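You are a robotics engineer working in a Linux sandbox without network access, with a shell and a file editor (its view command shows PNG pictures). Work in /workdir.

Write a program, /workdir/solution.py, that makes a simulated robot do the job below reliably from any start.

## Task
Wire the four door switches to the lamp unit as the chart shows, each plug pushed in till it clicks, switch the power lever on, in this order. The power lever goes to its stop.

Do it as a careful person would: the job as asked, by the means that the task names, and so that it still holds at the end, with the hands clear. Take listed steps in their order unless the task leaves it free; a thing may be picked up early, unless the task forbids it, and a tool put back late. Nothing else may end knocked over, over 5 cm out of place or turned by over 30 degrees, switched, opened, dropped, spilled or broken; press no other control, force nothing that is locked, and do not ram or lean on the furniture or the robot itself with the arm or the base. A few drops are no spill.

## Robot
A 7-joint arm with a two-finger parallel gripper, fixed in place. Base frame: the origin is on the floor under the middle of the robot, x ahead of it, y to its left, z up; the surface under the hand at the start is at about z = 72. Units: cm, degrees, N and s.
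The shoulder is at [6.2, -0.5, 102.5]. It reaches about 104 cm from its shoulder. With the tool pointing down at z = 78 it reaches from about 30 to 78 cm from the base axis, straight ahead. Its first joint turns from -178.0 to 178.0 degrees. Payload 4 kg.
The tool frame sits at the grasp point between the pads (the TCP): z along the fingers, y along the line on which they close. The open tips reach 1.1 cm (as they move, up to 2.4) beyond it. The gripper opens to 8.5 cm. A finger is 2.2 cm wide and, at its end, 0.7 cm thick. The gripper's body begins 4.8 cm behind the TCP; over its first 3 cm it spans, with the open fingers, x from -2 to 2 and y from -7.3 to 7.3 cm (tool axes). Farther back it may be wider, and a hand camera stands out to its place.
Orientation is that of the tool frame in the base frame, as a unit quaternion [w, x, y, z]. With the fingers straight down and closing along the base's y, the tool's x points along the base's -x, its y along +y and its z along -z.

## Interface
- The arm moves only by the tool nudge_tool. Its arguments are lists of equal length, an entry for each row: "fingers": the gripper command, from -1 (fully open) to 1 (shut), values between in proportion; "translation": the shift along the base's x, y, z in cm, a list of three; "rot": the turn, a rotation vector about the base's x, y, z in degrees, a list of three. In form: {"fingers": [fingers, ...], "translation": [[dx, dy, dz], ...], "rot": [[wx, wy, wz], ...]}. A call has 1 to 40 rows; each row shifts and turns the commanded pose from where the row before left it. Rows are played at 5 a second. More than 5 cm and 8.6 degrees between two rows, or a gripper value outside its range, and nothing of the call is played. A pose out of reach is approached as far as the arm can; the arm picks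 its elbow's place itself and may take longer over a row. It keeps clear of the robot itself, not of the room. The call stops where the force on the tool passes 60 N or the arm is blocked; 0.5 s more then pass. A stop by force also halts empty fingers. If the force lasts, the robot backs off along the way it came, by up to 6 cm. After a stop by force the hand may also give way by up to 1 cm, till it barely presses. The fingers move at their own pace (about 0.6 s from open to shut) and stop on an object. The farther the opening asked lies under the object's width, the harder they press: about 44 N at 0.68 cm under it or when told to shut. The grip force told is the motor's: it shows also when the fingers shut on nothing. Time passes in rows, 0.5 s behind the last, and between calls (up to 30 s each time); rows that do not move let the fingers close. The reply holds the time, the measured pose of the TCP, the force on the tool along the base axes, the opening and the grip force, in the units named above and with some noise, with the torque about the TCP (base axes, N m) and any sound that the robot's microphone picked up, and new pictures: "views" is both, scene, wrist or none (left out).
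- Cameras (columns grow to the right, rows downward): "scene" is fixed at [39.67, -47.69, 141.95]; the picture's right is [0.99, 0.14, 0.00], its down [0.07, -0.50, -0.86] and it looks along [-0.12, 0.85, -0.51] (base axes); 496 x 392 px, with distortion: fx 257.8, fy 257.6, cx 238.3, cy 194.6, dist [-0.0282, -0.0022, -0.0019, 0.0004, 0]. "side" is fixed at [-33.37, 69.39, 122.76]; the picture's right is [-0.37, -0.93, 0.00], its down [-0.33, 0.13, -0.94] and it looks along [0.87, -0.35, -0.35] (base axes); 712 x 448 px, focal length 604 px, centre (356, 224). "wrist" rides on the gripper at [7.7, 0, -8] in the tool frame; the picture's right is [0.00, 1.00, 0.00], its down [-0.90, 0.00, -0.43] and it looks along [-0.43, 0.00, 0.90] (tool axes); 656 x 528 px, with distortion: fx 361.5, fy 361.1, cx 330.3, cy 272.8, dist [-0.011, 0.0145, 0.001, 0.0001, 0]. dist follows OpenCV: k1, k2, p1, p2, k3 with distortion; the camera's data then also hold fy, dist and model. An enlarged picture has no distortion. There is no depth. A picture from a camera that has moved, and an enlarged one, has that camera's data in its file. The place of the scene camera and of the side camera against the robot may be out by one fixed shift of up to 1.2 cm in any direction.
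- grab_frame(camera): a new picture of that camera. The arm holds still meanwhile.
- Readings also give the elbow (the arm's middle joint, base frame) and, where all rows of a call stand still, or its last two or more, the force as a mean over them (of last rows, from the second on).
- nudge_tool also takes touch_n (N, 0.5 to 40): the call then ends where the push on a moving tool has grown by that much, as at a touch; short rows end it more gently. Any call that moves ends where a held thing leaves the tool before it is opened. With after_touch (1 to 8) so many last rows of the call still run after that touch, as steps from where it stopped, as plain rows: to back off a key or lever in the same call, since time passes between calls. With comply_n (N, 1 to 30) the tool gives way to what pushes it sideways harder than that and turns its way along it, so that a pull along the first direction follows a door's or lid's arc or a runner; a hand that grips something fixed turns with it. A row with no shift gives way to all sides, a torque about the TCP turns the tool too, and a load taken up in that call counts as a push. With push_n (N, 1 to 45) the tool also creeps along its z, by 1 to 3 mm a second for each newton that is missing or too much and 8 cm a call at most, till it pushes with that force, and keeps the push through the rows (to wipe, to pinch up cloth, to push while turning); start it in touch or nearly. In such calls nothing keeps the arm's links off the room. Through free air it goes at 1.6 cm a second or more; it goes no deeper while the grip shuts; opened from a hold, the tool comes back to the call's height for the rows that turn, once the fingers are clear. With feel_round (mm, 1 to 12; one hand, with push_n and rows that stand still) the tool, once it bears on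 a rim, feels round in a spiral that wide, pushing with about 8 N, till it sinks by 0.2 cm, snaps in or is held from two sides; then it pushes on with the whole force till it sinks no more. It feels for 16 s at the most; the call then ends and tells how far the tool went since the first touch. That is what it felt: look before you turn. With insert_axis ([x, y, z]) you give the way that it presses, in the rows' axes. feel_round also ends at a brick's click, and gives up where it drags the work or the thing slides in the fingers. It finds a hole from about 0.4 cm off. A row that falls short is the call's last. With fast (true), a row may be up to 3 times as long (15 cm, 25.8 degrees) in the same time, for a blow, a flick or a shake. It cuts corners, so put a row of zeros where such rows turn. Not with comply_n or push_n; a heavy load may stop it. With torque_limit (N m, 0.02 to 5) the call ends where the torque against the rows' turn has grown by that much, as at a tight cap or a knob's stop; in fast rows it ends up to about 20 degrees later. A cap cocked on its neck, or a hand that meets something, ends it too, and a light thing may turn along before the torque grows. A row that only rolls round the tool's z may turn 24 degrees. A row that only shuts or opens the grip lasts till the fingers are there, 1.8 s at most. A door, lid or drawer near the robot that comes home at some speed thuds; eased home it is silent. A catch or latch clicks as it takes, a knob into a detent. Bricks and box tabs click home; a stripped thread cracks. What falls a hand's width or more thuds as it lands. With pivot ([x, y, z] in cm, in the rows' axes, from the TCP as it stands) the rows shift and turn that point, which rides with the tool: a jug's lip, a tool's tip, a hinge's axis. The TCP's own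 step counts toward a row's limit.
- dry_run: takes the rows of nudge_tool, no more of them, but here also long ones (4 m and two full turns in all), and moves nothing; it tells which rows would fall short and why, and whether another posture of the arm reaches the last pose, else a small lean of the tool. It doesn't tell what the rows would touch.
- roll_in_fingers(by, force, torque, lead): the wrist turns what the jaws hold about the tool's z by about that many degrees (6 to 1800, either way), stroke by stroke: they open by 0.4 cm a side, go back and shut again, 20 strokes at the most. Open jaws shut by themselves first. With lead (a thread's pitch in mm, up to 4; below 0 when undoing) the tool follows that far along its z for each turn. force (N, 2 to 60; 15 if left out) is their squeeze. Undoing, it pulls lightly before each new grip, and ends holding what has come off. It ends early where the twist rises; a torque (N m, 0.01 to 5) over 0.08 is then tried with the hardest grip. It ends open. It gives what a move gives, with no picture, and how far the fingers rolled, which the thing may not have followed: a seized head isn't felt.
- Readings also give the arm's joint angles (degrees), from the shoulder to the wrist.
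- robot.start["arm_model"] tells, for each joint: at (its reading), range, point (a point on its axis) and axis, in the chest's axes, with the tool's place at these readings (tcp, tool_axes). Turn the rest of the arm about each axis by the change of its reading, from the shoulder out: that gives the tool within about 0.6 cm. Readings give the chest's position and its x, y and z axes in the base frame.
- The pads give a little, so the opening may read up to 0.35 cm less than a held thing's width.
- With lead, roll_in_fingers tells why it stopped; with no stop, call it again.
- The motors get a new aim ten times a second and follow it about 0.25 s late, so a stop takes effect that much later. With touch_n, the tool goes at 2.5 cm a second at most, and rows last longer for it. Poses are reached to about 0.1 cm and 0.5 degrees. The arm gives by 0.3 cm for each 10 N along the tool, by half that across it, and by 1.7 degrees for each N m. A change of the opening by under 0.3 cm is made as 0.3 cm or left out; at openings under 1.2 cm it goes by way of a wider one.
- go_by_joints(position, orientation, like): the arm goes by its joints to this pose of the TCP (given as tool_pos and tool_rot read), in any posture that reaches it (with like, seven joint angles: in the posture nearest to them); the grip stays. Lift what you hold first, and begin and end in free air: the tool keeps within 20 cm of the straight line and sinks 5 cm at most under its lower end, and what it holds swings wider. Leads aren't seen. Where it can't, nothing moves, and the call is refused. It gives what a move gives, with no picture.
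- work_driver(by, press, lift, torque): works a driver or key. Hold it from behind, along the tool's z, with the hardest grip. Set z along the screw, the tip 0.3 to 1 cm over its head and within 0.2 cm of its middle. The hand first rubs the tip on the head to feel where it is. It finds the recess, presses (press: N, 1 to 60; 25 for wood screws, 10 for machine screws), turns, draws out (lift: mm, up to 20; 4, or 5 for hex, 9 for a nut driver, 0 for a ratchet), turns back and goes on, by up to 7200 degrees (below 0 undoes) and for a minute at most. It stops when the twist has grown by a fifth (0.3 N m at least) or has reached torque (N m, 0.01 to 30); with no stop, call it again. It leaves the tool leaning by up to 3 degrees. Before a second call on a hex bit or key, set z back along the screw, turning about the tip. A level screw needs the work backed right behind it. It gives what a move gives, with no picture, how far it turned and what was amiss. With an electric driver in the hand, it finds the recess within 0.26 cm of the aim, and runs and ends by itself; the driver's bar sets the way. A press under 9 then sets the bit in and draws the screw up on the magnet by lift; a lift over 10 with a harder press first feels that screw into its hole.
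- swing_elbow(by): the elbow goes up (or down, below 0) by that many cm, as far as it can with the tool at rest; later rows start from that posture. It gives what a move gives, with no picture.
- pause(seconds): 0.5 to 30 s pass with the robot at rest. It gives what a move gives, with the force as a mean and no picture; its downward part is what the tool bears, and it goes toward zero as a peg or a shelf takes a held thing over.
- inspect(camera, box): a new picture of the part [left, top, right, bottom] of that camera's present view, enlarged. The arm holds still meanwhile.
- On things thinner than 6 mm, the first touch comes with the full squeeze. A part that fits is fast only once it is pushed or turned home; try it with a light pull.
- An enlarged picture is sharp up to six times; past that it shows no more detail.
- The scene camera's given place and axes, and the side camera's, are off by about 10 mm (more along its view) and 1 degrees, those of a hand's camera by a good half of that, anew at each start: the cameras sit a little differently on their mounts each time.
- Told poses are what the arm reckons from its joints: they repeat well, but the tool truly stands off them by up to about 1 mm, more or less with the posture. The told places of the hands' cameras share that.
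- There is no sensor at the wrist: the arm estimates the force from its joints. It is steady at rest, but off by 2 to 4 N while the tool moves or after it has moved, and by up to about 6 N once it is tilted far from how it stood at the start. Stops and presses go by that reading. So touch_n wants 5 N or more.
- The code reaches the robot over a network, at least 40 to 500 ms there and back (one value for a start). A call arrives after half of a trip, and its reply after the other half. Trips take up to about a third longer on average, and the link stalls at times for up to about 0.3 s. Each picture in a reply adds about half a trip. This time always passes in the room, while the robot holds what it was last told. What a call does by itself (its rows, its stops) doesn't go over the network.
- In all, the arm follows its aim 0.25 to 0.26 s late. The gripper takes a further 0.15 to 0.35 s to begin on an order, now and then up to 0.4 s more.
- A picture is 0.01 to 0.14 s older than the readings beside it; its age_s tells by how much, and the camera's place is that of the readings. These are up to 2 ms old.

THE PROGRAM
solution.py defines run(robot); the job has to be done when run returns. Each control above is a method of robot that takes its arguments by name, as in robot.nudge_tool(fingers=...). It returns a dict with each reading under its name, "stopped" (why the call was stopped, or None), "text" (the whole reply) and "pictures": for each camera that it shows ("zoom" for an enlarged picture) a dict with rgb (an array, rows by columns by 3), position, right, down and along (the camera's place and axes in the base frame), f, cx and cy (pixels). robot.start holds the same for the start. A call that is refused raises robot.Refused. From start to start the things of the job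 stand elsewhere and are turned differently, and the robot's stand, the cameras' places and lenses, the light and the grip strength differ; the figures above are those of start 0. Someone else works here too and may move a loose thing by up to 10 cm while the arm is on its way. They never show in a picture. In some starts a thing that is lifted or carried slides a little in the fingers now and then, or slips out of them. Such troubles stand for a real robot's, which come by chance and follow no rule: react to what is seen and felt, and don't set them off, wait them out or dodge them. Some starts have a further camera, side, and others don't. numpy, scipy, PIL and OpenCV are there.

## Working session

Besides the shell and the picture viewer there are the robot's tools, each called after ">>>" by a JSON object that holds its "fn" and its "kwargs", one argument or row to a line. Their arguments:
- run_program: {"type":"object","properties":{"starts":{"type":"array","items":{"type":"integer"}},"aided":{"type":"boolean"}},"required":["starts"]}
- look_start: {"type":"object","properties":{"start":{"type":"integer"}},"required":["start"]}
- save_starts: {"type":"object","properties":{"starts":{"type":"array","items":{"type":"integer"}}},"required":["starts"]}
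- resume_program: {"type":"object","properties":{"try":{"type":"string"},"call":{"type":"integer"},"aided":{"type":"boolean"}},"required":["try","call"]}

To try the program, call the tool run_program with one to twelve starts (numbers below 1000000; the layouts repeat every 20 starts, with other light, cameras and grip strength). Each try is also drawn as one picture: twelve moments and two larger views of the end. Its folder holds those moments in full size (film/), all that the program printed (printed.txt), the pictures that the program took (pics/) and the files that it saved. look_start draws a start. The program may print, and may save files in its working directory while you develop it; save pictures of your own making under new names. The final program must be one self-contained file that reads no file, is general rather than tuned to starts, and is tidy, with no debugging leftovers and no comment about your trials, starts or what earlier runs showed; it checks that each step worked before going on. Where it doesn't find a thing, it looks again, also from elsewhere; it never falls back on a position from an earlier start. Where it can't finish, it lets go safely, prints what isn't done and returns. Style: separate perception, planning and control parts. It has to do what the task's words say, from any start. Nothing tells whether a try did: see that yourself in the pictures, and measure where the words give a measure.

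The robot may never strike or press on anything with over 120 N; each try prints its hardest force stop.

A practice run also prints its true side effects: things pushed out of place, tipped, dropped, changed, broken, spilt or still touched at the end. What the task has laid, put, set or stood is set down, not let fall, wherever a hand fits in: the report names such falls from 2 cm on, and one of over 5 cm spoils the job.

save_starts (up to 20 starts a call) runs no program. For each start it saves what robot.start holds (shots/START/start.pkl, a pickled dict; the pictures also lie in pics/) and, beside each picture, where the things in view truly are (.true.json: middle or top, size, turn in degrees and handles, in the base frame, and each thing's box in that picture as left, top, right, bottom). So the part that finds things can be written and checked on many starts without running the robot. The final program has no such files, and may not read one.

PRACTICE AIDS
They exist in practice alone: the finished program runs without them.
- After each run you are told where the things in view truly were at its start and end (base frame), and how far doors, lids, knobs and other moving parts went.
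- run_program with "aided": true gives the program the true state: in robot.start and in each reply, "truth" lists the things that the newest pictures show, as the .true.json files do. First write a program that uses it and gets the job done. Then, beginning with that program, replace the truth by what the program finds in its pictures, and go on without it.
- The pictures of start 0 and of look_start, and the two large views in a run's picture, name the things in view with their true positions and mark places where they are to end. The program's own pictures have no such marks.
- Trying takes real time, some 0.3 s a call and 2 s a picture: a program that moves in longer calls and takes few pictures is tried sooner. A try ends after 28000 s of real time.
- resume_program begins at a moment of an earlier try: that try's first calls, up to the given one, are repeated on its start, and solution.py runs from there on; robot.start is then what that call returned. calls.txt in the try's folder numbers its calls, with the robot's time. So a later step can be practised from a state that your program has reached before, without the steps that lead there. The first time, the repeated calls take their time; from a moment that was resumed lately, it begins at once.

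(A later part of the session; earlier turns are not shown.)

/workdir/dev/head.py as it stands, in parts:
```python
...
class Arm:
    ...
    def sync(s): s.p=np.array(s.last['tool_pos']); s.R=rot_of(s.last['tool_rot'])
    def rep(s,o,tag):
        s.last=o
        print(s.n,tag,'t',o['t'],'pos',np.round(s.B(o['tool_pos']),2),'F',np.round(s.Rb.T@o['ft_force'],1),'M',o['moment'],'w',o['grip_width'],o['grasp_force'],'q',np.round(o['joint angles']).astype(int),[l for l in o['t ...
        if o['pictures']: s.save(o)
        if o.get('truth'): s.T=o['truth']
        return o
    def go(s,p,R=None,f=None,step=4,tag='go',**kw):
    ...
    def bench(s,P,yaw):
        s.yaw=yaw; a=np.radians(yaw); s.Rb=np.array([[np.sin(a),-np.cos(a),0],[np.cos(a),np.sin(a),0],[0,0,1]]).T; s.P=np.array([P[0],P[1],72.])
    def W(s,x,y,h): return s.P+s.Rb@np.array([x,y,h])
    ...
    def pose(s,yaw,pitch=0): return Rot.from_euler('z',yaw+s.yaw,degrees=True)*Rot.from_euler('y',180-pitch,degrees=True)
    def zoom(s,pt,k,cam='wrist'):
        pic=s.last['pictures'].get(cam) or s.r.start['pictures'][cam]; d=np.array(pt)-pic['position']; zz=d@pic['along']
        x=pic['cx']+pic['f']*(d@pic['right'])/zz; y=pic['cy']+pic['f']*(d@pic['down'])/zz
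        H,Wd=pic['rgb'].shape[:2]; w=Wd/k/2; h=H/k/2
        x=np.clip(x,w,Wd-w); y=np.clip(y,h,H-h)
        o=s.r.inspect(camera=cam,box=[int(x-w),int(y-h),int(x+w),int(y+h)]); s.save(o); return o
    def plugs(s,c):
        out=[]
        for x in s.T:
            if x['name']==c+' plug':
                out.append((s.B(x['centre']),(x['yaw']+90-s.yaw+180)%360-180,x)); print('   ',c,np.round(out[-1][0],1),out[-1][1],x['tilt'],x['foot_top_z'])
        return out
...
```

>>> {"fn": "run_program", "kwargs": {
  "starts": [0],
  "aided": true
}}

```text
start 0: the program ran to its end; ended at 210 s after 112 calls; force stops 0; side effects: none; picture: runs/006_start0/film.png
truly, at the start (base frame, cm): green test lead middle [64.9, 34.7, 72.2]; green plug middle [64.3, 46.6, 72.6], turned -9.0 degrees; green plug middle [68.9, 45.9, 72.6], turned -9.0 degrees; red test lead middle [38.9, 42.1, 72.2]; red plug middle [29.3, 49.2, 72.6], turned 52.0 degrees; red plug middle [30.6, 50.3, 72.6], turned 52.0 degrees; white test lead middle [34.1, 35.9, 72.2]; white plug middle [45.7, 33.1, 72.6], turned -121.0 degrees; white plug middle [43.6, 28.5, 72.6], turned -114.0 degrees; yellow test lead middle [35.8, 63.6, 72.3]; yellow plug middle [43.0, 68.2, 72.6], turned -29.0 degrees; yellow plug middle [47.0, 66.0, 72.6], turned -29.0 degrees; power lever middle [50.6, 37.4, 81.1], turned to -22.0 degrees (shut -22.0, open 22.0)
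truly, at the end (base frame, cm): green test lead middle [64.9, 34.7, 72.2]; green plug middle [64.3, 46.6, 72.6], turned -9.0 degrees; green plug middle [68.9, 45.9, 72.6], turned -9.0 degrees; red test lead middle [38.9, 42.1, 72.2]; red plug middle [29.3, 49.2, 72.6], turned 52.0 degrees; red plug middle [30.6, 50.3, 72.6], turned 52.0 degrees; white test lead middle [34.8, 34.3, 73.2]; white plug middle [45.7, 33.1, 72.6], turned -108.0 degrees; white plug middle [44.8, 39.1, 76.2], turned -45.0 degrees; yellow test lead middle [35.8, 63.6, 72.3]; yellow plug middle [43.0, 68.2, 72.6], turned -29.0 degrees; yellow plug middle [47.0, 66.0, 72.6], turned -29.0 degrees; power lever middle [51.5, 36.4, 81.1], turned to 22.0 degrees (shut -22.0, open 22.0); scrap tray middle [67.9, 17.0, 74.0], turned -45.0 degrees; wiring chart middle [65.6, 71.4, 85.3], turned -43.0 degrees
truly, parts that move: power lever turns from -22 (shut) to 22 (open) degrees: -22 at the start, -22 to 22 on the way, 22 at the end
1.2] M [-0.01, -0.03, -0.04] w 1.58 43.8 q [ 68  46  37 102 134 -37  39] [] 
5 settle t 180.8 pos [-5.76 -5.66  6.52] F [-1.1  0.2  0.9] M [-0.08, -0.01, -0.02] w 1.58 43.1 q [ 69  46  37 102 134 -37  39] [] 
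5 feel t 187.3 pos [-6.04 -3.78  6.56] F [-0.4 -1.8  1.4] M [0.09, -0.1, -0.11] w 1.58 44.0 q [ 68  51  40  90 139 -51  31] ['the tool went since the first touch: [0.82, 1.24, 0.13]', 'heard: snap', 'stopped in row 2: it sank and bears again, or is held from two sides; the commanded pose is now the measured one'] stopped in row 2: it sank and bears again, or is held from two sides; the commanded pose is now the measured one
    white [-1.1 -6.5  0.6] -63.0 90 [72.0, 73.3]
    white [-6.  -2.9  4.2] 0.0 89 [75.5, 76.9]
6 grip t 189.3 pos [-6.04 -3.78  6.57] F [-0.2 -0.5  1.1] M [0.07, -0.1, -0.11] w 2.77 0.0 q [ 68  51  40  90 139 -52  31] [] 
6 go t 191.0 pos [-6.1  -3.73 18.57] F [-0.6  0.8  0.9] M [-0.03, -0.09, -0.02] w 2.77 0.1 q [ 71  42  46  83 147 -66  25] [] 
    white [-1.1 -6.5  0.6] -63.0 90 [72.0, 73.3]
    white [-6.  -2.9  4.2] 0.0 89 [75.5, 76.9]
7 go t 192.7 pos [-3.22  0.08 15.92] F [-0.6 -0.4  0.3] M [0.01, -0.11, 0.03] w 0.0 35.5 q [ 64  50  44  71 146 -72  25] [] 
7 go t 194.0 pos [-3.15  0.05 11.4 ] F [ 0.8 -1.1  1.5] M [0.32, -0.02, 0.0] w 0.0 35.2 q [ 63  53  42  74 144 -66  27] [] 
7 lever t 195.7 pos [-2.74  0.04 11.4 ] F [-0.4 -1.3  1.9] M [0.16, 0.09, -0.04] w 0.0 35.1 q [ 63  53  42  74 144 -66  27] [] 
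7 lever t 197.4 pos [-2.13  0.01 11.37] F [ 0.1 -1.   0.6] M [0.18, -0.03, -0.19] w 0.0 35.1 q [ 62  53  42  74 144 -66  28] [] 
7 lever t 199.0 pos [-1.69  0.04 11.33] F [-0.1 -1.   0.2] M [0.04, -0.04, -0.03] w 0.0 35.5 q [ 62  53  42  74 144 -66  28] [] 
7 lever t 200.7 pos [-1.09  0.01 11.39] F [-0.1 -0.8  0.4] M [0.09, -0.03, -0.01] w 0.0 35.9 q [ 61  53  42  74 144 -66  29] ['heard: click'] 
7 lever t 202.3 pos [-0.64 -0.   11.39] F [-0.6  0.1  1.6] M [-0.06, 0.2, -0.15] w 0.0 35.3 q [ 60  53  42  74 144 -66  29] [] 
7 lever t 203.9 pos [-0.63  0.01 11.4 ] F [-6.3 -0.4  2.1] M [0.0, 0.29, -0.19] w 0.0 35.9 q [ 60  53  42  74 144 -66  30] [] 
7 lever t 205.5 pos [-0.62  0.01 11.4 ] F [-11.5  -0.9   2.4] M [0.09, 0.33, -0.2] w 0.0 35.2 q [ 60  53  42  74 144 -66  30] [] 
7 lever t 207.1 pos [-0.61 -0.   11.41] F [-17.1  -1.3   2.7] M [0.13, 0.39, -0.24] w 0.0 35.0 q [ 60  53  41  74 144 -67  30] [] 
7 go t 209.4 pos [ 0.85  0.08 21.28] F [0.4 0.6 0.4] M [-0.01, 0.07, -0.06] w 8.53 0.0 q [ 59  47  44  66 148 -78  27] []
```

```bash
cd /workdir/runs/006_start0; grep -v -E " settle | go " printed.txt | sed 's/ M \[.*\] w/ w/; s/ q \[[^]]*\]//; s/the force on the tool changed by as much as was asked; the commanded pose now lies on the row.s line, as far along as the tool got/touch/g' | cut -c1-330
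```

```text
0 joints t 11.7 pos [-10.    -9.98  29.96] F [0.6 0.4 0.9] w 8.53 0.0 [] 
    white [-1.1 -6.5  0.6] -76.0 90 [72.0, 73.3]
    white [  0.6 -11.2   0.6] -69.0 90 [72.0, 73.3]
2 grip t 20.9 pos [ -0.42 -11.71   2.81] F [-0.9 -0.2  1.1] w 1.58 44.3 [] 
===== 0 0
3 push1 t 33.3 pos [-6.09 -4.69  6.28] F [0.2 1.9 0.5] w 1.58 44.1 ["stopped in row 10: touch"] stopped in row 10: touch
3 push2 t 35.9 pos [-6.08 -4.5   6.31] F [  1.5 -16.3   8.7] w 1.58 43.7 [] 
3 pull t 38.5 pos [-6.12 -5.76  6.25] F [-0.8  0.6  1.4] w 1.58 43.9 [] 
===== 0.12 0
3 push1 t 46.3 pos [-6.05 -4.67  6.28] F [-0.3 -0.4  2.1] w 1.58 43.7 ["stopped in row 10: touch"] stopped in row 10: touch
3 push2 t 48.9 pos [-6.06 -4.45  6.32] F [ -1.6 -20.8  10.7] w 1.58 43.7 [] 
3 pull t 51.5 pos [-6.07 -5.54  6.24] F [-0.2 -0.4  1.5] w 1.58 43.5 [] 
===== -0.12 0
3 push1 t 59.3 pos [-6.06 -4.91  6.26] F [ 0.6 -1.5  1.3] w 1.58 43.7 ["stopped in row 9: touch"] stopped in row 9: touch
3 pull t 61.8 pos [-6.2  -6.99  6.18] F [-1.3  0.6  0.5] w 1.58 43.9 [] 
===== 0 0.12
3 push1 t 69.7 pos [-6.05 -4.6   6.29] F [-1.3 -1.3  1.4] w 1.58 43.6 ["stopped in row 10: touch"] stopped in row 10: touch
3 push2 t 72.3 pos [-6.05 -4.45  6.31] F [  0.2 -20.4   9. ] w 1.58 43.9 [] 
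3 pull t 74.8 pos [-6.07 -5.59  6.3 ] F [-0.4  0.7  1.2] w 1.58 44.1 [] 
===== 0 -0.12
3 push1 t 82.3 pos [-6.04 -5.15  6.2 ] F [-2.  -0.8  0.3] w 1.58 44.0 ["stopped in row 8: touch"] stopped in row 8: touch
3 pull t 84.9 pos [-6.12 -7.35  6.07] F [-0.3  0.4  1.7] w 1.58 43.3 [] 
===== 0.2 0
3 push1 t 92.7 pos [-6.02 -4.69  6.25] F [-1.5  0.6 -0.6] w 1.58 43.9 ["stopped in row 9: touch"] stopped in row 9: touch
3 push2 t 95.3 pos [-6.03 -4.49  6.3 ] F [ -3.  -19.    9.9] w 1.58 43.8 [] 
3 pull t 97.9 pos [-5.83 -5.73  6.17] F [-0.4  0.3  0.7] w 1.58 44.2 [] 
===== -0.2 0
3 push1 t 105.4 pos [-6.36 -5.25  6.24] F [-1.  -1.3 -0.2] w 1.58 43.4 ["stopped in row 9: touch"] stopped in row 9: touch
3 pull t 107.9 pos [-6.31 -7.34  6.26] F [-0.8  0.4  1.1] w 1.58 44.6 [] 
===== 0 0.2
3 push1 t 116.0 pos [-6.05 -4.63  6.27] F [-0.5 -0.6 -1. ] w 1.58 43.9 ["stopped in row 11: touch"] stopped in row 11: touch
3 push2 t 118.6 pos [-6.04 -4.38  6.32] F [ -1.3 -19.7   7.2] w 1.58 43.8 [] 
3 pull t 121.2 pos [-6.   -5.48  6.52] F [-0.9  0.8  1.2] w 1.58 43.7 [] 
===== 0 -0.2
3 push1 t 128.6 pos [-6.07 -5.03  6.23] F [ 1.4 -1.6  2.1] w 1.58 43.7 ["stopped in row 8: touch"] stopped in row 8: touch
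3 pull t 131.1 pos [-6.14 -7.11  6.13] F [1.1 1.1 0.2] w 1.58 43.7 [] 
===== 0.3 0
3 push1 t 138.5 pos [-5.73 -5.26  6.17] F [-1.9 -0.9  0.8] w 1.58 43.9 ["stopped in row 8: touch"] stopped in row 8: touch
3 pull t 141.1 pos [-5.71 -7.31  6.23] F [-0.7  0.6 -0.7] w 1.58 44.5 [] 
===== -0.3 0
3 push1 t 148.3 pos [-6.43 -5.27  6.1 ] F [ 0.4 -0.7  1.7] w 1.58 44.0 ["stopped in row 8: touch"] stopped in row 8: touch
3 pull t 150.8 pos [-6.39 -7.38  6.21] F [-0.4  0.6  1.6] w 1.58 43.7 [] 
===== 0 0.3
3 push1 t 158.7 pos [-6.05 -4.72  6.25] F [-0.3 -0.7 -3.5] w 1.58 43.6 ["stopped in row 11: touch"] stopped in row 11: touch
3 push2 t 161.3 pos [-6.06 -4.56  6.31] F [  0.7 -20.1   2.1] w 1.58 44.0 [] 
3 pull t 163.9 pos [-6.09 -5.55  6.6 ] F [ 0.8 -0.5  0.7] w 1.58 43.7 [] 
===== 0 -0.3
3 push1 t 171.3 pos [-6.1  -5.26  5.83] F [-0.2 -0.9  0.2] w 1.58 43.7 ["stopped in row 8: touch"] stopped in row 8: touch
3 pull t 173.9 pos [-6.1  -7.42  5.89] F [ 0.  -0.1  0.6] w 1.58 43.9 [] 
    white [-1.1 -6.5  0.6] -63.0 90 [72.0, 73.3]
    white [-6.1 -6.1  4.1] 0.0 96 [75.3, 77.0]
===== feel
5 feel t 187.3 pos [-6.04 -3.78  6.56] F [-0.4 -1.8  1.4] w 1.58 44.0 ['the tool went since the first touch: [0.82, 1.24, 0.13]', 'heard: snap', 'stopped in row 2: it sank and bears again, or is held from two sides; the commanded pose is now the measured one'] stopped in row 2: it sank and bears again, or is held from two sides;
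    white [-1.1 -6.5  0.6] -63.0 90 [72.0, 73.3]
    white [-6.  -2.9  4.2] 0.0 89 [75.5, 76.9]
6 grip t 189.3 pos [-6.04 -3.78  6.57] F [-0.2 -0.5  1.1] w 2.77 0.0 [] 
    white [-1.1 -6.5  0.6] -63.0 90 [72.0, 73.3]
    white [-6.  -2.9  4.2] 0.0 89 [75.5, 76.9]
7 lever t 195.7 pos [-2.74  0.04 11.4 ] F [-0.4 -1.3  1.9] w 0.0 35.1 [] 
7 lever t 197.4 pos [-2.13  0.01 11.37] F [ 0.1 -1.   0.6] w 0.0 35.1 [] 
7 lever t 199.0 pos [-1.69  0.04 11.33] F [-0.1 -1.   0.2] w 0.0 35.5 [] 
7 lever t 200.7 pos [-1.09  0.01 11.39] F [-0.1 -0.8  0.4] w 0.0 35.9 ['heard: click'] 
7 lever t 202.3 pos [-0.64 -0.   11.39] F [-0.6  0.1  1.6] w 0.0 35.3 [] 
7 lever t 203.9 pos [-0.63  0.01 11.4 ] F [-6.3 -0.4  2.1] w 0.0 35.9 [] 
7 lever t 205.5 pos [-0.62  0.01 11.4 ] F [-11.5  -0.9   2.4] w 0.0 35.2 [] 
7 lever t 207.1 pos [-0.61 -0.   11.41] F [-17.1  -1.3   2.7] w 0.0 35.0 [] 
```

```bash
cd /workdir; cat >> dev/head.py <<'E'
def look(a,target,yaw,pitch,dist,**kw):
    R=a.pose(yaw,pitch); cam=a.W(*target)-dist*R.apply([-0.429,0,0.9033]); p=cam-R.apply([7.7,0,-8])
    a.go(p,R); a.go(p,R,views='wrist')
def reach(a,p,R):
    return np.linalg.norm(p-R.apply([0,0,31])-[6,0,102.5])
def begin(robot):
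    a=Arm(robot)
    L=[x for x in a.T if x['name']=='power lever'][0]
    a.bench(L['pivot'],np.degrees(np.arctan2(L['axis'][1],L['axis'][0])))
    R=a.pose(0); q=R.as_quat()[[3,0,1,2]]
    a.rep(robot.go_by_joints(position=a.W(-10,-12,36).tolist(),orientation=q.tolist(),like=[a.yaw-25,35,-55,80,-150,-80,-20]),'joints'); a.sync()
    return a
E
cp dev/head.py solution.py; cat >> solution.py <<'E'
def run(robot):
    a=begin(robot)
    a.go(a.p,views='wrist')
    look(a,(-12,32,14),0,40,52)
    a.zoom(a.W(-12,32,14),1.5)
    for cx,views in ((0,((-40,30),(0,10),(40,0))),(-21,((-40,0),(0,10),(40,30)))):
        for yaw,pitch in views: look(a,(cx,-2.3,4.2),yaw,pitch,23)
    for t in ((-33,8,0),(-25,-8,0),(3,-8,0),(13,8,0)):
        for pitch in range(0,45,5):
            R=a.pose(0,pitch); p=a.W(*t)-36*R.apply([-0.429,0,0.9033])-R.apply([7.7,0,-8])
            if reach(a,p,R)<69: break
        look(a,t,0,pitch,36)
    for c in ('white','red','yellow','green'):
        T=a.T; a.T=robot.start['truth']; ps=a.plugs(c); a.T=T
        if not ps: continue
        pos,yaw,_=ps[0]
        for pitch in range(10,45,5):
            R=a.pose(yaw,pitch); p=a.W(pos[0],pos[1],2.7)-R.apply([0,0,1.8])*[1,1,0]+Z*10
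            if reach(a,p,R)<70: break
        if pitch>25: continue
        a.go(a.p*[1,1,0]+Z*94); a.go(p*[1,1,0]+Z*92,R,f=.3); a.go(p,views='wrist')
E
```

```text
(no output)
```

>>> {"fn": "run_program", "kwargs": {
  "starts": [21,22,23,24,25,26,27,28,29,30,33,39],
  "aided": true
}}

```text
start 21: the program ran to its end; ended at 85 s after 37 calls; force stops 0; side effects: none; picture: runs/007_start21/film.png
truly, at the start (base frame, cm): green test lead middle [52.1, 29.7, 72.2]; green plug middle [58.7, 40.1, 72.6], turned -56.0 degrees; green plug middle [61.3, 36.3, 72.6], turned -56.0 degrees; red test lead middle [16.5, 39.1, 72.2]; red plug middle [9.2, 48.6, 72.6], turned 27.0 degrees; red plug middle [13.3, 50.7, 72.6], turned 27.0 degrees; white test lead middle [32.2, 28.3, 72.2]; white plug middle [36.5, 17.2, 72.6], turned -170.0 degrees; white plug middle [32.0, 16.4, 72.6], turned -170.0 degrees; yellow test lead middle [16.0, 63.5, 72.2]; yellow plug middle [25.3, 71.3, 72.6], turned -69.0 degrees; yellow plug middle [27.0, 67.0, 72.6], turned -69.0 degrees; power lever middle [40.0, 33.9, 81.1], turned to -22.0 degrees (shut -22.0, open 22.0)
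truly, at the end (base frame, cm): green test lead middle [52.1, 29.7, 72.2]; green plug middle [58.7, 40.1, 72.6], turned -56.0 degrees; green plug middle [61.3, 36.3, 72.6], turned -56.0 degrees; red test lead middle [16.5, 39.1, 72.2]; red plug middle [9.2, 48.6, 72.6], turned 27.0 degrees; red plug middle [13.3, 50.7, 72.6], turned 27.0 degrees; white test lead middle [32.2, 28.3, 72.2]; white plug middle [36.5, 17.2, 72.6], turned -170.0 degrees; white plug middle [32.0, 16.4, 72.6], turned -170.0 degrees; yellow test lead middle [16.0, 63.5, 72.2]; yellow plug middle [25.3, 71.3, 72.6], turned -69.0 degrees; yellow plug middle [27.0, 67.0, 72.6], turned -69.0 degrees; power lever middle [40.0, 33.9, 81.1], turned to -22.0 degrees (shut -22.0, open 22.0); scrap tray middle [57.3, 13.4, 74.0], turned -45.0 degrees; wiring chart middle [52.3, 69.2, 85.3], turned -40.0 degrees; leaflet middle [93.6, 22.2, 85.3], turned -45.0 degrees
truly, parts that move: power lever turns from -22 (shut) to 22 (open) degrees: -22 at the start, -22 to -22 on the way, -22 at the end
.05, -0.22, -0.05] w 8.51 0.0 q [  -7   53  -80   79 -128  -88  -23] [] 
12 go t 58.2 pos [13.    0.27 24.6 ] F [-0.5 -1.2  0.2] M [0.03, -0.3, -0.11] w 8.51 0.0 q [  -7   53  -80   80 -128  -88  -24] [] 
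    white [  8.6 -14.3   0.6] -125.0 90 [72.0, 73.3]
    white [  6.  -18.    0.6] -125.0 90 [72.0, 73.3]
13 go t 59.7 pos [12.95  0.24 22.07] F [-1.1  0.4  0.4] M [-0.3, -0.14, 0.03] w 8.51 0.1 q [  -7   55  -78   82 -127  -85  -25] [] 
13 go t 63.9 pos [  8.3  -14.11  20.1 ] F [1.8 0.8 1.3] M [-0.09, 0.31, 0.03] w 2.96 0.0 q [   0   27  -52  110 -148  -63 -147] [] 
13 go t 65.3 pos [  8.24 -14.14  12.81] F [1.1 0.2 1.4] M [0.01, 0.05, -0.04] w 2.96 0.1 q [   5   34  -46  116 -139  -53 -156] [] 
    red [-32.9 -11.4   0.6] 72.0 90 [72.0, 73.3]
    red [-31.5  -7.    0.6] 72.0 90 [72.0, 73.3]
14 go t 67.1 pos [  8.35 -14.11  22.14] F [ 0.6 -0.3 -0.2] M [0.11, -0.06, 0.04] w 2.96 0.0 q [  -1   24  -52  108 -151  -66 -144] [] 
14 go t 69.6 pos [ -2.27 -13.4   21.57] F [-0.8 -0.   1.5] M [-0.1, -0.15, 0.08] w 2.96 0.1 q [  42   20  -10  105 -175  -65 -176] ['out of reach, approached as far as the arm can: row 6 (row 6: joint 5, 7 at its end (1 is at the shoulder); short by 1.1 cm and 4.0 degrees)'] 
14 go t 70.7 pos [ -2.5  -13.31  21.49] F [-0.4 -0.1  1.4] M [-0.02, -0.09, 0.16] w 2.96 0.0 q [  42   20  -10  105 -175  -64 -176] ['out of reach, approached as far as the arm can: row 1 (row 1: joint 5, 7 at its end (1 is at the shoulder); short by 3.7 cm and 0.0 degrees)'] 
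    yellow [-37.5  16.1   0.6] -24.0 90 [72.0, 73.3]
    yellow [-33.3  14.2   0.6] -24.0 90 [72.0, 73.3]
15 go t 72.1 pos [ -2.49 -13.32  22.05] F [-1.3  0.2 -1.1] M [-0.21, -0.14, 0.08] w 2.96 0.1 q [  42   20  -10  105 -175  -65 -176] [] 
15 go t 76.9 pos [-37.86  15.46  20.02] F [-0.6 -3.3  1.2] M [0.3, -0.4, 0.08] w 2.96 0.0 q [  75   63  -32   32 -132  -82  -72] [] 
15 go t 78.2 pos [-37.89  15.37  12.67] F [ 0.  -1.   0.8] M [0.0, -0.08, 0.0] w 2.96 0.0 q [  74   66  -32   40 -130  -74  -78] [] 
    green [ 8.1 17.6  0.6] -11.0 90 [72.0, 73.3]
    green [12.7 16.8  0.6] -11.0 90 [72.0, 73.3]
16 go t 80.1 pos [-37.86  15.39  21.97] F [-0.5 -1.8 -0.2] M [0.1, -0.28, 0.05] w 2.96 0.2 q [  76   63  -34   29 -132  -85  -71] [] 
16 go t 83.5 pos [ 8.   17.18 19.94] F [-0.1 -0.1  0.8] M [-0.33, -0.13, 0.02] w 2.96 0.1 q [  20   53  -45   60 -140  -70  -25] [] 
16 go t 85.0 pos [ 8.08 17.19 12.62] F [-0.8 -2.4 -0.2] M [0.01, -0.36, 0.03] w 2.96 0.1 q [  19   58  -43   66 -137  -61  -29] []

start 22: the program ran to its end; ended at 82 s after 37 calls; force stops 0; side effects: none; picture: runs/007_start22/film.png
truly, at the start (base frame, cm): green test lead middle [70.7, 26.6, 72.2]; green plug middle [80.2, 32.7, 72.6], turned -58.0 degrees; green plug middle [82.6, 28.8, 72.6], turned -58.0 degrees; red test lead middle [46.9, 38.1, 72.2]; red plug middle [36.7, 42.8, 72.6], turned 67.0 degrees; red plug middle [38.5, 47.0, 72.6], turned 67.0 degrees; white test lead middle [48.8, 27.6, 72.2]; white plug middle [59.5, 22.3, 72.6], turned -127.0 degrees; white plug middle [56.7, 18.7, 72.6], turned -127.0 degrees; yellow test lead middle [26.5, 55.3, 72.2]; yellow plug middle [31.5, 66.1, 72.6], turned -36.0 degrees; yellow plug middle [35.3, 63.4,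 72.6], turned -36.0 degrees; power lever middle [57.6, 37.4, 81.1], turned to -22.0 degrees (shut -22.0, open 22.0); round mirror knob middle [19.5, 59.7, 72.8], turned -45.0 degrees; green unlock button middle [14.9, 63.6, 73.0], turned -51.0 degrees
truly, at the end (base frame, cm): green test lead middle [70.7, 26.6, 72.2]; green plug middle [80.2, 32.7, 72.6], turned -58.0 degrees; green plug middle [82.6, 28.8, 72.6], turned -58.0 degrees; red test lead middle [46.9, 38.1, 72.2]; red plug middle [36.7, 42.8, 72.6], turned 67.0 degrees; red plug middle [38.5, 47.0, 72.6], turned 67.0 degrees; white test lead middle [48.8, 27.6, 72.2]; white plug middle [59.5, 22.3, 72.6], turned -127.0 degrees; white plug middle [56.7, 18.7, 72.6], turned -127.0 degrees; yellow test lead middle [26.5, 55.3, 72.2]; yellow plug middle [31.5, 66.1, 72.6], turned -36.0 degrees; yellow plug middle [35.3, 63.4, 72.6], turned -36.0 degrees; power lever middle [57.6, 37.4, 81.1], turned to -22.0 degrees (shut -22.0, open 22.0); scrap tray middle [75.0, 17.0, 74.0], turned -45.0 degrees; brass thumb nut middle [90.3, 4.4, 76.5], turned -45.0 degrees; leaflet middle [111.3, 25.7, 85.3], turned -45.0 degrees
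truly, parts that move: power lever turns from -22 (shut) to 22 (open) degrees: -22 at the start, -22 to -22 on the way, -22 at the end
9 -13.9   0.6] -82.0 90 [72.0, 73.3]
13 go t 59.7 pos [13.   -1.93 21.98] F [ 0.4 -0.7 -0.6] M [0.06, -0.06, 0.25] w 8.53 0.1 q [   5   58  -55   49 -136  -83    2] [] 
13 go t 62.7 pos [11.02 -9.43 20.06] F [-0.8  0.7  0.3] M [0.01, 0.09, 0.01] w 2.99 0.0 q [  10   44  -35   74 -144  -69  -86] [] 
13 go t 64.0 pos [10.94 -9.41 12.72] F [-1.1  0.8 -0.7] M [-0.22, -0.04, -0.01] w 2.99 0.2 q [  10   48  -33   80 -140  -60  -91] [] 
    red [-19.3 -11.    0.6] 112.0 90 [72.0, 73.3]
    red [-21.   -6.7   0.6] 112.0 90 [72.0, 73.3]
14 go t 65.8 pos [10.95 -9.42 22.1 ] F [ 0.6 -0.4 -0.5] M [0.08, -0.05, 0.01] w 2.99 0.1 q [  10   43  -36   72 -145  -71  -85] [] 
14 go t 69.4 pos [ -6.17 -10.31  20.87] F [ 1.1  0.6 -1.1] M [-0.01, 0.19, 0.06] w 2.99 0.1 q [  38   43   -5   66 -175  -82 -176] ['out of reach, approached as far as the arm can: row 13 (row 13: joint 5, 7 at its end (1 is at the shoulder); short by 1.4 cm and 8.0 degrees)'] 
14 go t 70.5 pos [ -6.79 -10.35  20.32] F [ 0.3  0.7 -0.5] M [-0.02, 0.13, 0.17] w 2.99 0.2 q [  39   43   -6   67 -175  -81 -176] ['out of reach, approached as far as the arm can: row 1 (row 1: joint 5, 7 at its end (1 is at the shoulder); short by 3.0 cm and 1.0 degrees)'] 
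    yellow [-39.5   1.8   0.6] 9.0 90 [72.0, 73.3]
    yellow [-34.9   2.6   0.6] 9.0 90 [72.0, 73.3]
15 go t 71.8 pos [ -6.77 -10.28  21.96] F [ 0.2  0.6 -1.6] M [0.05, 0.07, 0.07] w 2.99 0.1 q [  39   42   -6   65 -175  -83 -176] [] 
15 go t 72.9 pos [ -6.77 -10.29  21.96] F [ 0.2  0.5 -1.3] M [0.06, 0.06, 0.07] w 2.99 0.0 q [  39   42   -6   65 -175  -83 -176] ['out of reach, approached as far as the arm can: row 1 (row 1: joint 5, 7 at its end (1 is at the shoulder); short by 1.6 cm and 8.0 degrees)'] 
15 go t 74.0 pos [-7.51 -9.98 21.74] F [ 1.4  0.4 -0.4] M [0.13, 0.14, 0.11] w 2.99 0.0 q [  39   43   -6   64 -175  -83 -176] ['out of reach, approached as far as the arm can: row 1 (row 1: joint 5, 7 at its end (1 is at the shoulder); short by 3.2 cm and 1.0 degrees)'] 
    green [18.6 12.7  0.6] -13.0 90 [72.0, 73.3]
    green [23.1 11.6  0.6] -13.0 90 [72.0, 73.3]
16 go t 75.2 pos [-7.5  -9.96 22.01] F [ 1.   0.7 -0.7] M [-0.01, 0.19, 0.02] w 2.99 0.1 q [  39   43   -6   64 -175  -84 -176] [] 
16 go t 80.3 pos [18.46 11.87 19.92] F [-1.1 -2.3 -0.3] M [-0.01, -0.26, 0.0] w 2.99 0.0 q [  10   66  -50   36 -134  -64   -5] [] 
16 go t 81.6 pos [18.56 11.91 12.71] F [ 1.1 -1.8  0.8] M [0.15, 0.11, 0.05] w 2.99 0.1 q [   8   69  -48   43 -131  -55  -10] []

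start 23: the program ran to its end; ended at 81 s after 37 calls; force stops 0; side effects: none; picture: runs/007_start23/film.png
truly, at the start (base frame, cm): green test lead middle [61.0, 23.2, 72.3]; green plug middle [61.9, 34.9, 72.6], turned -40.0 degrees; green plug middle [65.5, 32.0, 72.6], turned -40.0 degrees; red test lead middle [20.7, 36.0, 72.2]; red plug middle [13.6, 45.6, 72.6], turned 26.0 degrees; red plug middle [17.7, 47.6, 72.6], turned 26.0 degrees; white test lead middle [37.6, 33.2, 72.2]; white plug middle [45.8, 24.2, 72.6], turned -159.0 degrees; white plug middle [41.5, 22.5, 72.6], turned -159.0 degrees; yellow test lead middle [30.4, 56.8, 72.2]; yellow plug middle [39.4, 63.3, 72.6], turned -51.0 degrees; yellow plug middle [42.3, 59.7, 72.6], turned -51.0 degrees; power lever middle [50.6, 30.3, 81.1], turned to -22.0 degrees (shut -22.0, open 22.0); round mirror knob middle [12.4, 52.7, 72.8], turned -45.0 degrees; green unlock button middle [7.8, 56.6, 73.0], turned -51.0 degrees; white guide frame middle [13.1, 64.0, 74.1], turned -47.0 degrees
truly, at the end (base frame, cm): green test lead middle [61.0, 23.2, 72.3]; green plug middle [61.9, 34.9, 72.6], turned -40.0 degrees; green plug middle [65.5, 32.0, 72.6], turned -40.0 degrees; red test lead middle [20.7, 36.0, 72.2]; red plug middle [13.6, 45.6, 72.6], turned 26.0 degrees; red plug middle [17.7, 47.6, 72.6], turned 26.0 degrees; white test lead middle [37.6, 33.2, 72.2]; white plug middle [45.8, 24.2, 72.6], turned -159.0 degrees; white plug middle [41.5, 22.5, 72.6], turned -159.0 degrees; yellow test lead middle [30.4, 56.8, 72.2]; yellow plug middle [39.4, 63.3, 72.6], turned -51.0 degrees; yellow plug middle [42.3, 59.7, 72.6], turned -51.0 degrees; power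 lever middle [50.6, 30.3, 81.1], turned to -22.0 degrees (shut -22.0, open 22.0); wiring chart middle [70.7, 52.5, 85.3], turned -37.0 degrees; scrap tray middle [67.9, 9.9, 74.0], turned -45.0 degrees; brass thumb nut middle [83.2, -2.6, 76.5], turned -45.0 degrees
truly, parts that move: power lever turns from -22 (shut) to 22 (open) degrees: -22 at the start, -22 to -22 on the way, -22 at the end
 24.54] F [ 0.2 -0.1 -0.6] M [-0.06, 0.06, 0.08] w 8.53 0.1 q [  -2   52  -57   59 -139  -87    0] [] 
12 go t 56.0 pos [12.99  0.32 24.61] F [0.3 0.1 0.2] M [-0.08, 0.11, 0.07] w 8.53 0.1 q [  -2   52  -58   60 -139  -87    0] [] 
    white [ 0.2 -7.7  0.6] -114.0 90 [72.0, 73.3]
    white [ -1.6 -12.    0.6] -114.0 90 [72.0, 73.3]
13 go t 57.0 pos [12.95  0.36 22.1 ] F [0.7 1.1 0.8] M [-0.07, 0.24, 0.16] w 8.53 0.1 q [  -2   53  -57   62 -138  -84   -1] [] 
13 go t 60.8 pos [-0.2  -7.51 20.18] F [ 1.2  1.1 -1.9] M [0.1, 0.27, -0.02] w 2.99 0.1 q [  19   34  -30   90 -152  -66 -127] [] 
13 go t 61.9 pos [-0.21 -7.5  12.84] F [1.7 0.4 0.4] M [0.17, 0.15, -0.02] w 2.99 0.1 q [  21   39  -27   96 -148  -56 -132] [] 
    red [-37.7 -15.3   0.6] 71.0 90 [72.0, 73.3]
    red [-36.2 -11.    0.6] 71.0 90 [72.0, 73.3]
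14 go t 63.4 pos [-0.22 -7.54 22.13] F [ 0.1  1.1 -0.7] M [-0.08, 0.18, -0.06] w 2.99 0.1 q [  19   32  -30   89 -154  -69 -126] [] 
14 go t 65.8 pos [-11.93 -10.02  21.54] F [ 0.4  2.1 -1.1] M [-0.06, 0.41, -0.23] w 2.99 0.1 q [  44   30   -6   89 -175  -71 -176] ['out of reach, approached as far as the arm can: row 8 (row 8: joint 5, 7 at its end (1 is at the shoulder); short by 1.9 cm and 8.0 degrees)'] 
14 go t 66.7 pos [-12.23 -10.08  21.32] F [1.  1.7 0.8] M [0.16, 0.19, -0.04] w 2.99 0.0 q [  44   30   -6   89 -175  -71 -176] ['out of reach, approached as far as the arm can: row 1 (row 1: joint 5, 7 at its end (1 is at the shoulder); short by 3.6 cm and 0.0 degrees)'] 
    yellow [-32.   15.4   0.6] -6.0 90 [72.0, 73.3]
    yellow [-27.4  14.9   0.6] -6.0 90 [72.0, 73.3]
15 go t 67.7 pos [-12.23 -10.08  22.04] F [ 1.1  1.9 -2.5] M [-0.25, 0.35, -0.32] w 2.99 0.1 q [  44   29   -7   89 -175  -72 -175] [] 
15 go t 73.5 pos [-32.09  14.98  19.95] F [ 0.6  0.8 -1.4] M [0.02, 0.23, -0.03] w 2.99 0.0 q [  53   61  -40   38 -140  -80  -39] [] 
15 go t 74.6 pos [-32.06  15.05  12.68] F [0.6 0.  0.3] M [0.01, 0.13, 0.02] w 2.99 0.0 q [  52   64  -37   46 -140  -70  -42] [] 
    green [ 4.  11.2  0.6] 5.0 90 [72.0, 73.3]
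    green [ 8.6 11.7  0.6] 5.0 90 [72.0, 73.3]
16 go t 76.8 pos [-31.92  15.03  21.84] F [1.1 0.4 1.6] M [-0.12, 0.25, 0.06] w 2.99 0.0 q [  54   60  -39   36 -141  -83  -37] [] 
16 go t 79.6 pos [ 4.08 10.85 19.81] F [ 0.2  0.9 -0.5] M [-0.11, 0.31, 0.07] w 2.99 0.1 q [  12   54  -47   59 -142  -70   -2] [] 
16 go t 80.8 pos [ 4.04 10.96 12.56] F [0.4 0.6 0.4] M [-0.04, 0.18, 0.03] w 2.99 0.2 q [  11   59  -45   65 -139  -62   -5] []

start 24: the program ran to its end; ended at 76 s after 37 calls; force stops 0; side effects: none; picture: runs/007_start24/film.png
truly, at the start (base frame, cm): green test lead middle [45.4, 29.0, 72.2]; green plug middle [53.6, 38.0, 72.6], turned -62.0 degrees; green plug middle [55.8, 34.0, 72.6], turned -62.0 degrees; red test lead middle [29.9, 51.4, 72.2]; red plug middle [20.2, 56.6, 72.6], turned 67.0 degrees; red plug middle [22.0, 60.8, 72.6], turned 67.0 degrees; white test lead middle [30.3, 39.1, 72.2]; white plug middle [39.2, 31.2, 72.6], turned -143.0 degrees; white plug middle [35.6, 28.4, 72.6], turned -143.0 degrees; yellow test lead middle [16.8, 67.6, 72.2]; yellow plug middle [22.6, 78.1, 72.6], turned -40.0 degrees; yellow plug middle [26.1, 75.1, 72.6], turned -40.0 degrees; power lever middle [43.5, 44.5, 81.1], turned to -22.0 degrees (shut -22.0, open 22.0)
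truly, at the end (base frame, cm): green test lead middle [45.4, 29.0, 72.2]; green plug middle [53.6, 38.0, 72.6], turned -62.0 degrees; green plug middle [55.8, 34.0, 72.6], turned -62.0 degrees; red test lead middle [29.9, 51.4, 72.2]; red plug middle [20.2, 56.6, 72.6], turned 67.0 degrees; red plug middle [22.0, 60.8, 72.6], turned 67.0 degrees; white test lead middle [30.3, 39.1, 72.2]; white plug middle [39.2, 31.2, 72.6], turned -143.0 degrees; white plug middle [35.6, 28.4, 72.6], turned -143.0 degrees; yellow test lead middle [16.8, 67.6, 72.2]; yellow plug middle [22.6, 78.1, 72.6], turned -40.0 degrees; yellow plug middle [26.1, 75.1, 72.6], turned -40.0 degrees; power lever middle [43.5, 44.5, 81.1], turned to -22.0 degrees (shut -22.0, open 22.0); scrap tray middle [60.8, 24.0, 74.0], turned -45.0 degrees; brass thumb nut middle [76.2, 11.5, 76.5], turned -45.0 degrees; wiring chart middle [52.5, 77.2, 85.3], turned -41.0 degrees
truly, parts that move: power lever turns from -22 (shut) to 22 (open) degrees: -22 at the start, -22 to -22 on the way, -22 at the end
 ] M [0.1, -0.31, 0.1] w 8.52 0.2 q [  13   55  -64   58 -132  -90  -18] [] 
12 go t 50.9 pos [13.03  0.25 24.61] F [ 0.1 -1.7 -0.1] M [0.16, -0.38, 0.08] w 8.52 0.0 q [  13   55  -64   58 -132  -90  -18] [] 
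    white [  5.7 -12.4   0.6] -98.0 90 [72.0, 73.3]
    white [  5.1 -17.    0.6] -98.0 90 [72.0, 73.3]
13 go t 52.1 pos [13.01  0.23 22.11] F [-1.6 -0.7  1.4] M [-0.04, -0.35, 0.04] w 8.52 0.4 q [  12   56  -64   61 -132  -87  -19] [] 
13 go t 55.5 pos [  5.4  -12.32  20.16] F [-1.1 -1.9 -0.1] M [0.2, -0.52, 0.13] w 3.0 0.0 q [  24   35  -42   92 -146  -69 -129] [] 
13 go t 56.8 pos [  5.38 -12.27  12.77] F [-1.3  0.1  1.5] M [-0.11, -0.24, 0.12] w 3.0 0.1 q [  26   42  -39   98 -140  -60 -135] [] 
    red [-25.7  -7.9   0.6] 112.0 90 [72.0, 73.3]
    red [-27.4  -3.7   0.6] 112.0 90 [72.0, 73.3]
14 go t 58.5 pos [  5.37 -12.33  22.13] F [-0.5  0.2 -0.7] M [-0.17, -0.12, 0.08] w 3.0 0.2 q [  23   34  -43   91 -147  -71 -128] [] 
14 go t 61.0 pos [ -6.96 -10.37  21.32] F [-0.8 -1.7 -0.2] M [0.1, -0.5, 0.12] w 3.0 0.1 q [  55   37   -6   76 -176  -77 -175] ['out of reach, approached as far as the arm can: row 8 (row 8: joint 5, 7 at its end (1 is at the shoulder); short by 0.6 cm and 3.0 degrees)'] 
14 go t 62.1 pos [ -7.71 -10.19  20.79] F [-0.7 -1.6  0.8] M [0.14, -0.3, 0.05] w 3.0 0.1 q [  56   38   -7   75 -175  -77 -175] ['out of reach, approached as far as the arm can: row 1 (row 1: joint 5, 7 at its end (1 is at the shoulder); short by 2.5 cm and 1.0 degrees)'] 
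    yellow [-39.2   9.    0.6] 5.0 90 [72.0, 73.3]
    yellow [-34.6   9.3   0.6] 5.0 90 [72.0, 73.3]
15 go t 63.3 pos [ -7.75 -10.15  22.04] F [-1.1 -1.1  0.6] M [0.03, -0.43, 0.02] w 3.0 0.1 q [  56   38   -7   74 -175  -79 -175] [] 
15 go t 68.3 pos [-39.27   8.22  19.87] F [-0.6 -1.1 -0.3] M [0.14, -0.19, -0.04] w 3.0 0.0 q [  76   64  -32   34 -134  -69  -47] [] 
15 go t 69.5 pos [-39.21   8.29  12.58] F [-0.8 -0.3  0.2] M [-0.07, -0.01, 0.22] w 3.0 0.2 q [  75   67  -31   41 -131  -60  -52] [] 
    green [11.   2.5  0.6] -17.0 90 [72.0, 73.3]
    green [15.4  1.3  0.6] -17.0 90 [72.0, 73.3]
16 go t 71.3 pos [-39.27   8.17  21.89] F [-1.7 -0.4  0.5] M [0.01, -0.25, -0.04] w 3.0 0.0 q [  76   63  -34   31 -133  -72  -46] [] 
16 go t 74.7 pos [10.85  2.27 19.99] F [-1.8  0.5 -0.9] M [-0.15, -0.29, 0.03] w 3.0 0.0 q [  20   44  -37   74 -148  -61  -33] [] 
16 go t 75.9 pos [10.83  2.32 12.67] F [-0.6  0.4  0.2] M [-0.11, -0.25, 0.1] w 3.0 0.1 q [  22   49  -34   79 -144  -53  -37] []

start 25: the program ran to its end; ended at 68 s after 34 calls; force stops 0; side effects: none; picture: runs/007_start25/film.png
truly, at the start (base frame, cm): green test lead middle [65.9, 27.1, 72.2]; green plug middle [70.3, 37.5, 72.6], turned -23.0 degrees; green plug middle [74.6, 35.7, 72.6], turned -23.0 degrees; red test lead middle [29.3, 45.1, 72.2]; red plug middle [24.5, 56.0, 72.6], turned 13.0 degrees; red plug middle [28.9, 57.0, 72.6], turned 13.0 degrees; white test lead middle [43.6, 31.9, 72.2]; white plug middle [52.8, 24.3, 72.6], turned -141.0 degrees; white plug middle [49.2, 21.4, 72.6], turned -141.0 degrees; yellow test lead middle [38.1, 69.9, 72.2]; yellow plug middle [44.1, 79.5, 72.6], turned -31.0 degrees; yellow plug middle [48.1, 77.1, 72.6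], turned -31.0 degrees; power lever middle [54.1, 40.9, 81.1], turned to -22.0 degrees (shut -22.0, open 22.0); round mirror knob middle [15.9, 63.3, 72.8], turned -45.0 degrees; green unlock button middle [11.3, 67.2, 73.0], turned -51.0 degrees; red lock button middle [6.7, 71.1, 73.0], turned -37.0 degrees
truly, at the end (base frame, cm): green test lead middle [65.9, 27.1, 72.2]; green plug middle [70.3, 37.5, 72.6], turned -23.0 degrees; green plug middle [74.6, 35.7, 72.6], turned -23.0 degrees; red test lead middle [29.3, 45.1, 72.2]; red plug middle [24.5, 56.0, 72.6], turned 13.0 degrees; red plug middle [28.9, 57.0, 72.6], turned 13.0 degrees; white test lead middle [43.6, 31.9, 72.2]; white plug middle [52.8, 24.3, 72.6], turned -141.0 degrees; white plug middle [49.2, 21.4, 72.6], turned -141.0 degrees; yellow test lead middle [38.1, 69.9, 72.2]; yellow plug middle [44.1, 79.5, 72.6], turned -31.0 degrees; yellow plug middle [48.1, 77.1, 72.6], turned -31.0 degrees; power lever middle [54.1, 40.9, 81.1], turned to -22.0 degrees (shut -22.0, open 22.0); scrap tray middle [71.4, 20.5, 74.0], turned -45.0 degrees; wiring chart middle [70.4, 63.6, 85.3], turned -45.0 degrees; brass thumb nut middle [86.8, 8.0, 76.5], turned -45.0 degrees
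truly, parts that move: power lever turns from -22 (shut) to 22 (open) degrees: -22 at the start, -22 to -22 on the way, -22 at the end
  1.1] M [-0.11, 0.09, 0.11] w 8.52 0.1 q [  54   63  -67   40 -121  -94  -45] [] 
10 go t 41.5 pos [-24.92 -15.74  24.54] F [-1.3 -0.3 -0.9] M [-0.18, -0.01, 0.06] w 8.52 0.1 q [  33   52  -76   78 -130  -86  -60] [] 
10 go t 42.4 pos [-24.95 -15.71  24.52] F [-1.2 -0.2 -0.8] M [-0.18, 0.01, 0.06] w 8.52 0.0 q [  33   52  -76   78 -131  -87  -60] [] 
11 go t 44.8 pos [  3.03 -15.77  24.46] F [-1.6  0.2  1.5] M [-0.2, 0.03, 0.03] w 8.52 0.0 q [  -4   53  -83   84 -128  -88  -32] [] 
11 go t 45.8 pos [  2.97 -15.75  24.48] F [-1.   0.7  1.3] M [-0.15, 0.15, 0.0] w 8.52 0.0 q [  -4   53  -83   85 -128  -88  -32] [] 
12 go t 47.6 pos [12.91 -1.84 23.67] F [-1.4 -0.  -0.7] M [-0.17, -0.08, -0.03] w 8.52 0.1 q [   6   63  -76   50 -119  -93  -10] [] 
12 go t 48.6 pos [12.98 -1.87 23.73] F [-1.2 -0.4 -0.5] M [-0.15, -0.05, -0.03] w 8.52 0.1 q [   5   63  -76   51 -119  -92  -10] [] 
    white [ 10.1 -12.7   0.6] -96.0 90 [72.0, 73.3]
    white [  9.6 -17.3   0.6] -96.0 90 [72.0, 73.3]
13 go t 49.7 pos [13.02 -1.82 21.97] F [-0.8 -0.3 -0.1] M [-0.06, 0.05, 0.1] w 8.52 0.0 q [   5   64  -76   53 -118  -90  -11] [] 
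13 go t 53.0 pos [  9.79 -12.65  20.02] F [-1.7  0.6 -0.3] M [-0.31, -0.02, 0.06] w 2.95 0.2 q [   3   48  -60   82 -128  -78 -120] [] 
13 go t 54.0 pos [  9.71 -12.59  12.69] F [-0.8 -0.1 -0.3] M [-0.07, 0.02, 0.12] w 2.95 0.0 q [   4   54  -56   87 -123  -71 -125] [] 
    red [-32.3 -10.3   0.6] 58.0 90 [72.0, 73.3]
    red [-29.9  -6.4   0.6] 58.0 90 [72.0, 73.3]
14 go t 55.6 pos [  9.76 -12.61  22.07] F [-1.4  0.3  0.4] M [-0.22, 0.05, 0.06] w 2.95 0.0 q [   3   47  -61   80 -130  -81 -118] [] 
14 go t 60.4 pos [-32.11 -10.33  20.07] F [-0.8  0.1 -0.2] M [-0.07, 0.0, 0.05] w 2.95 0.0 q [  36   66  -86   75 -113  -83   -8] [] 
14 go t 61.5 pos [-32.07 -10.31  12.73] F [-0.4 -0.8  1.5] M [0.04, -0.07, -0.03] w 2.95 0.1 q [  36   70  -82   81 -109  -76  -12] [] 
    yellow [-35.1  20.2   0.6] 14.0 90 [72.0, 73.3]
    yellow [-30.5  21.4   0.6] 14.0 90 [72.0, 73.3]
    green [13.2  9.1  0.6] 22.0 90 [72.0, 73.3]
    green [17.5 10.8  0.6] 22.0 90 [72.0, 73.3]
15 go t 63.1 pos [-32.12 -10.34  22.09] F [ 0.3 -0.3  0.5] M [0.05, 0.11, -0.02] w 2.95 0.1 q [  37   64  -87   73 -114  -85   -8] [] 
15 go t 66.5 pos [13.19  8.65 20.11] F [-1.9 -0.2  0.8] M [-0.26, -0.1, -0.07] w 2.95 0.0 q [  14   73  -84   30 -110  -88   22] [] 
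15 go t 67.7 pos [13.23  8.66 12.87] F [-0.6  0.1  0.7] M [-0.21, 0.01, -0.03] w 2.95 0.1 q [  10   78  -82   39 -108  -80   18] []

start 26: the program ran to its end; ended at 70 s after 37 calls; force stops 0; side effects: none; picture: runs/007_start26/film.png
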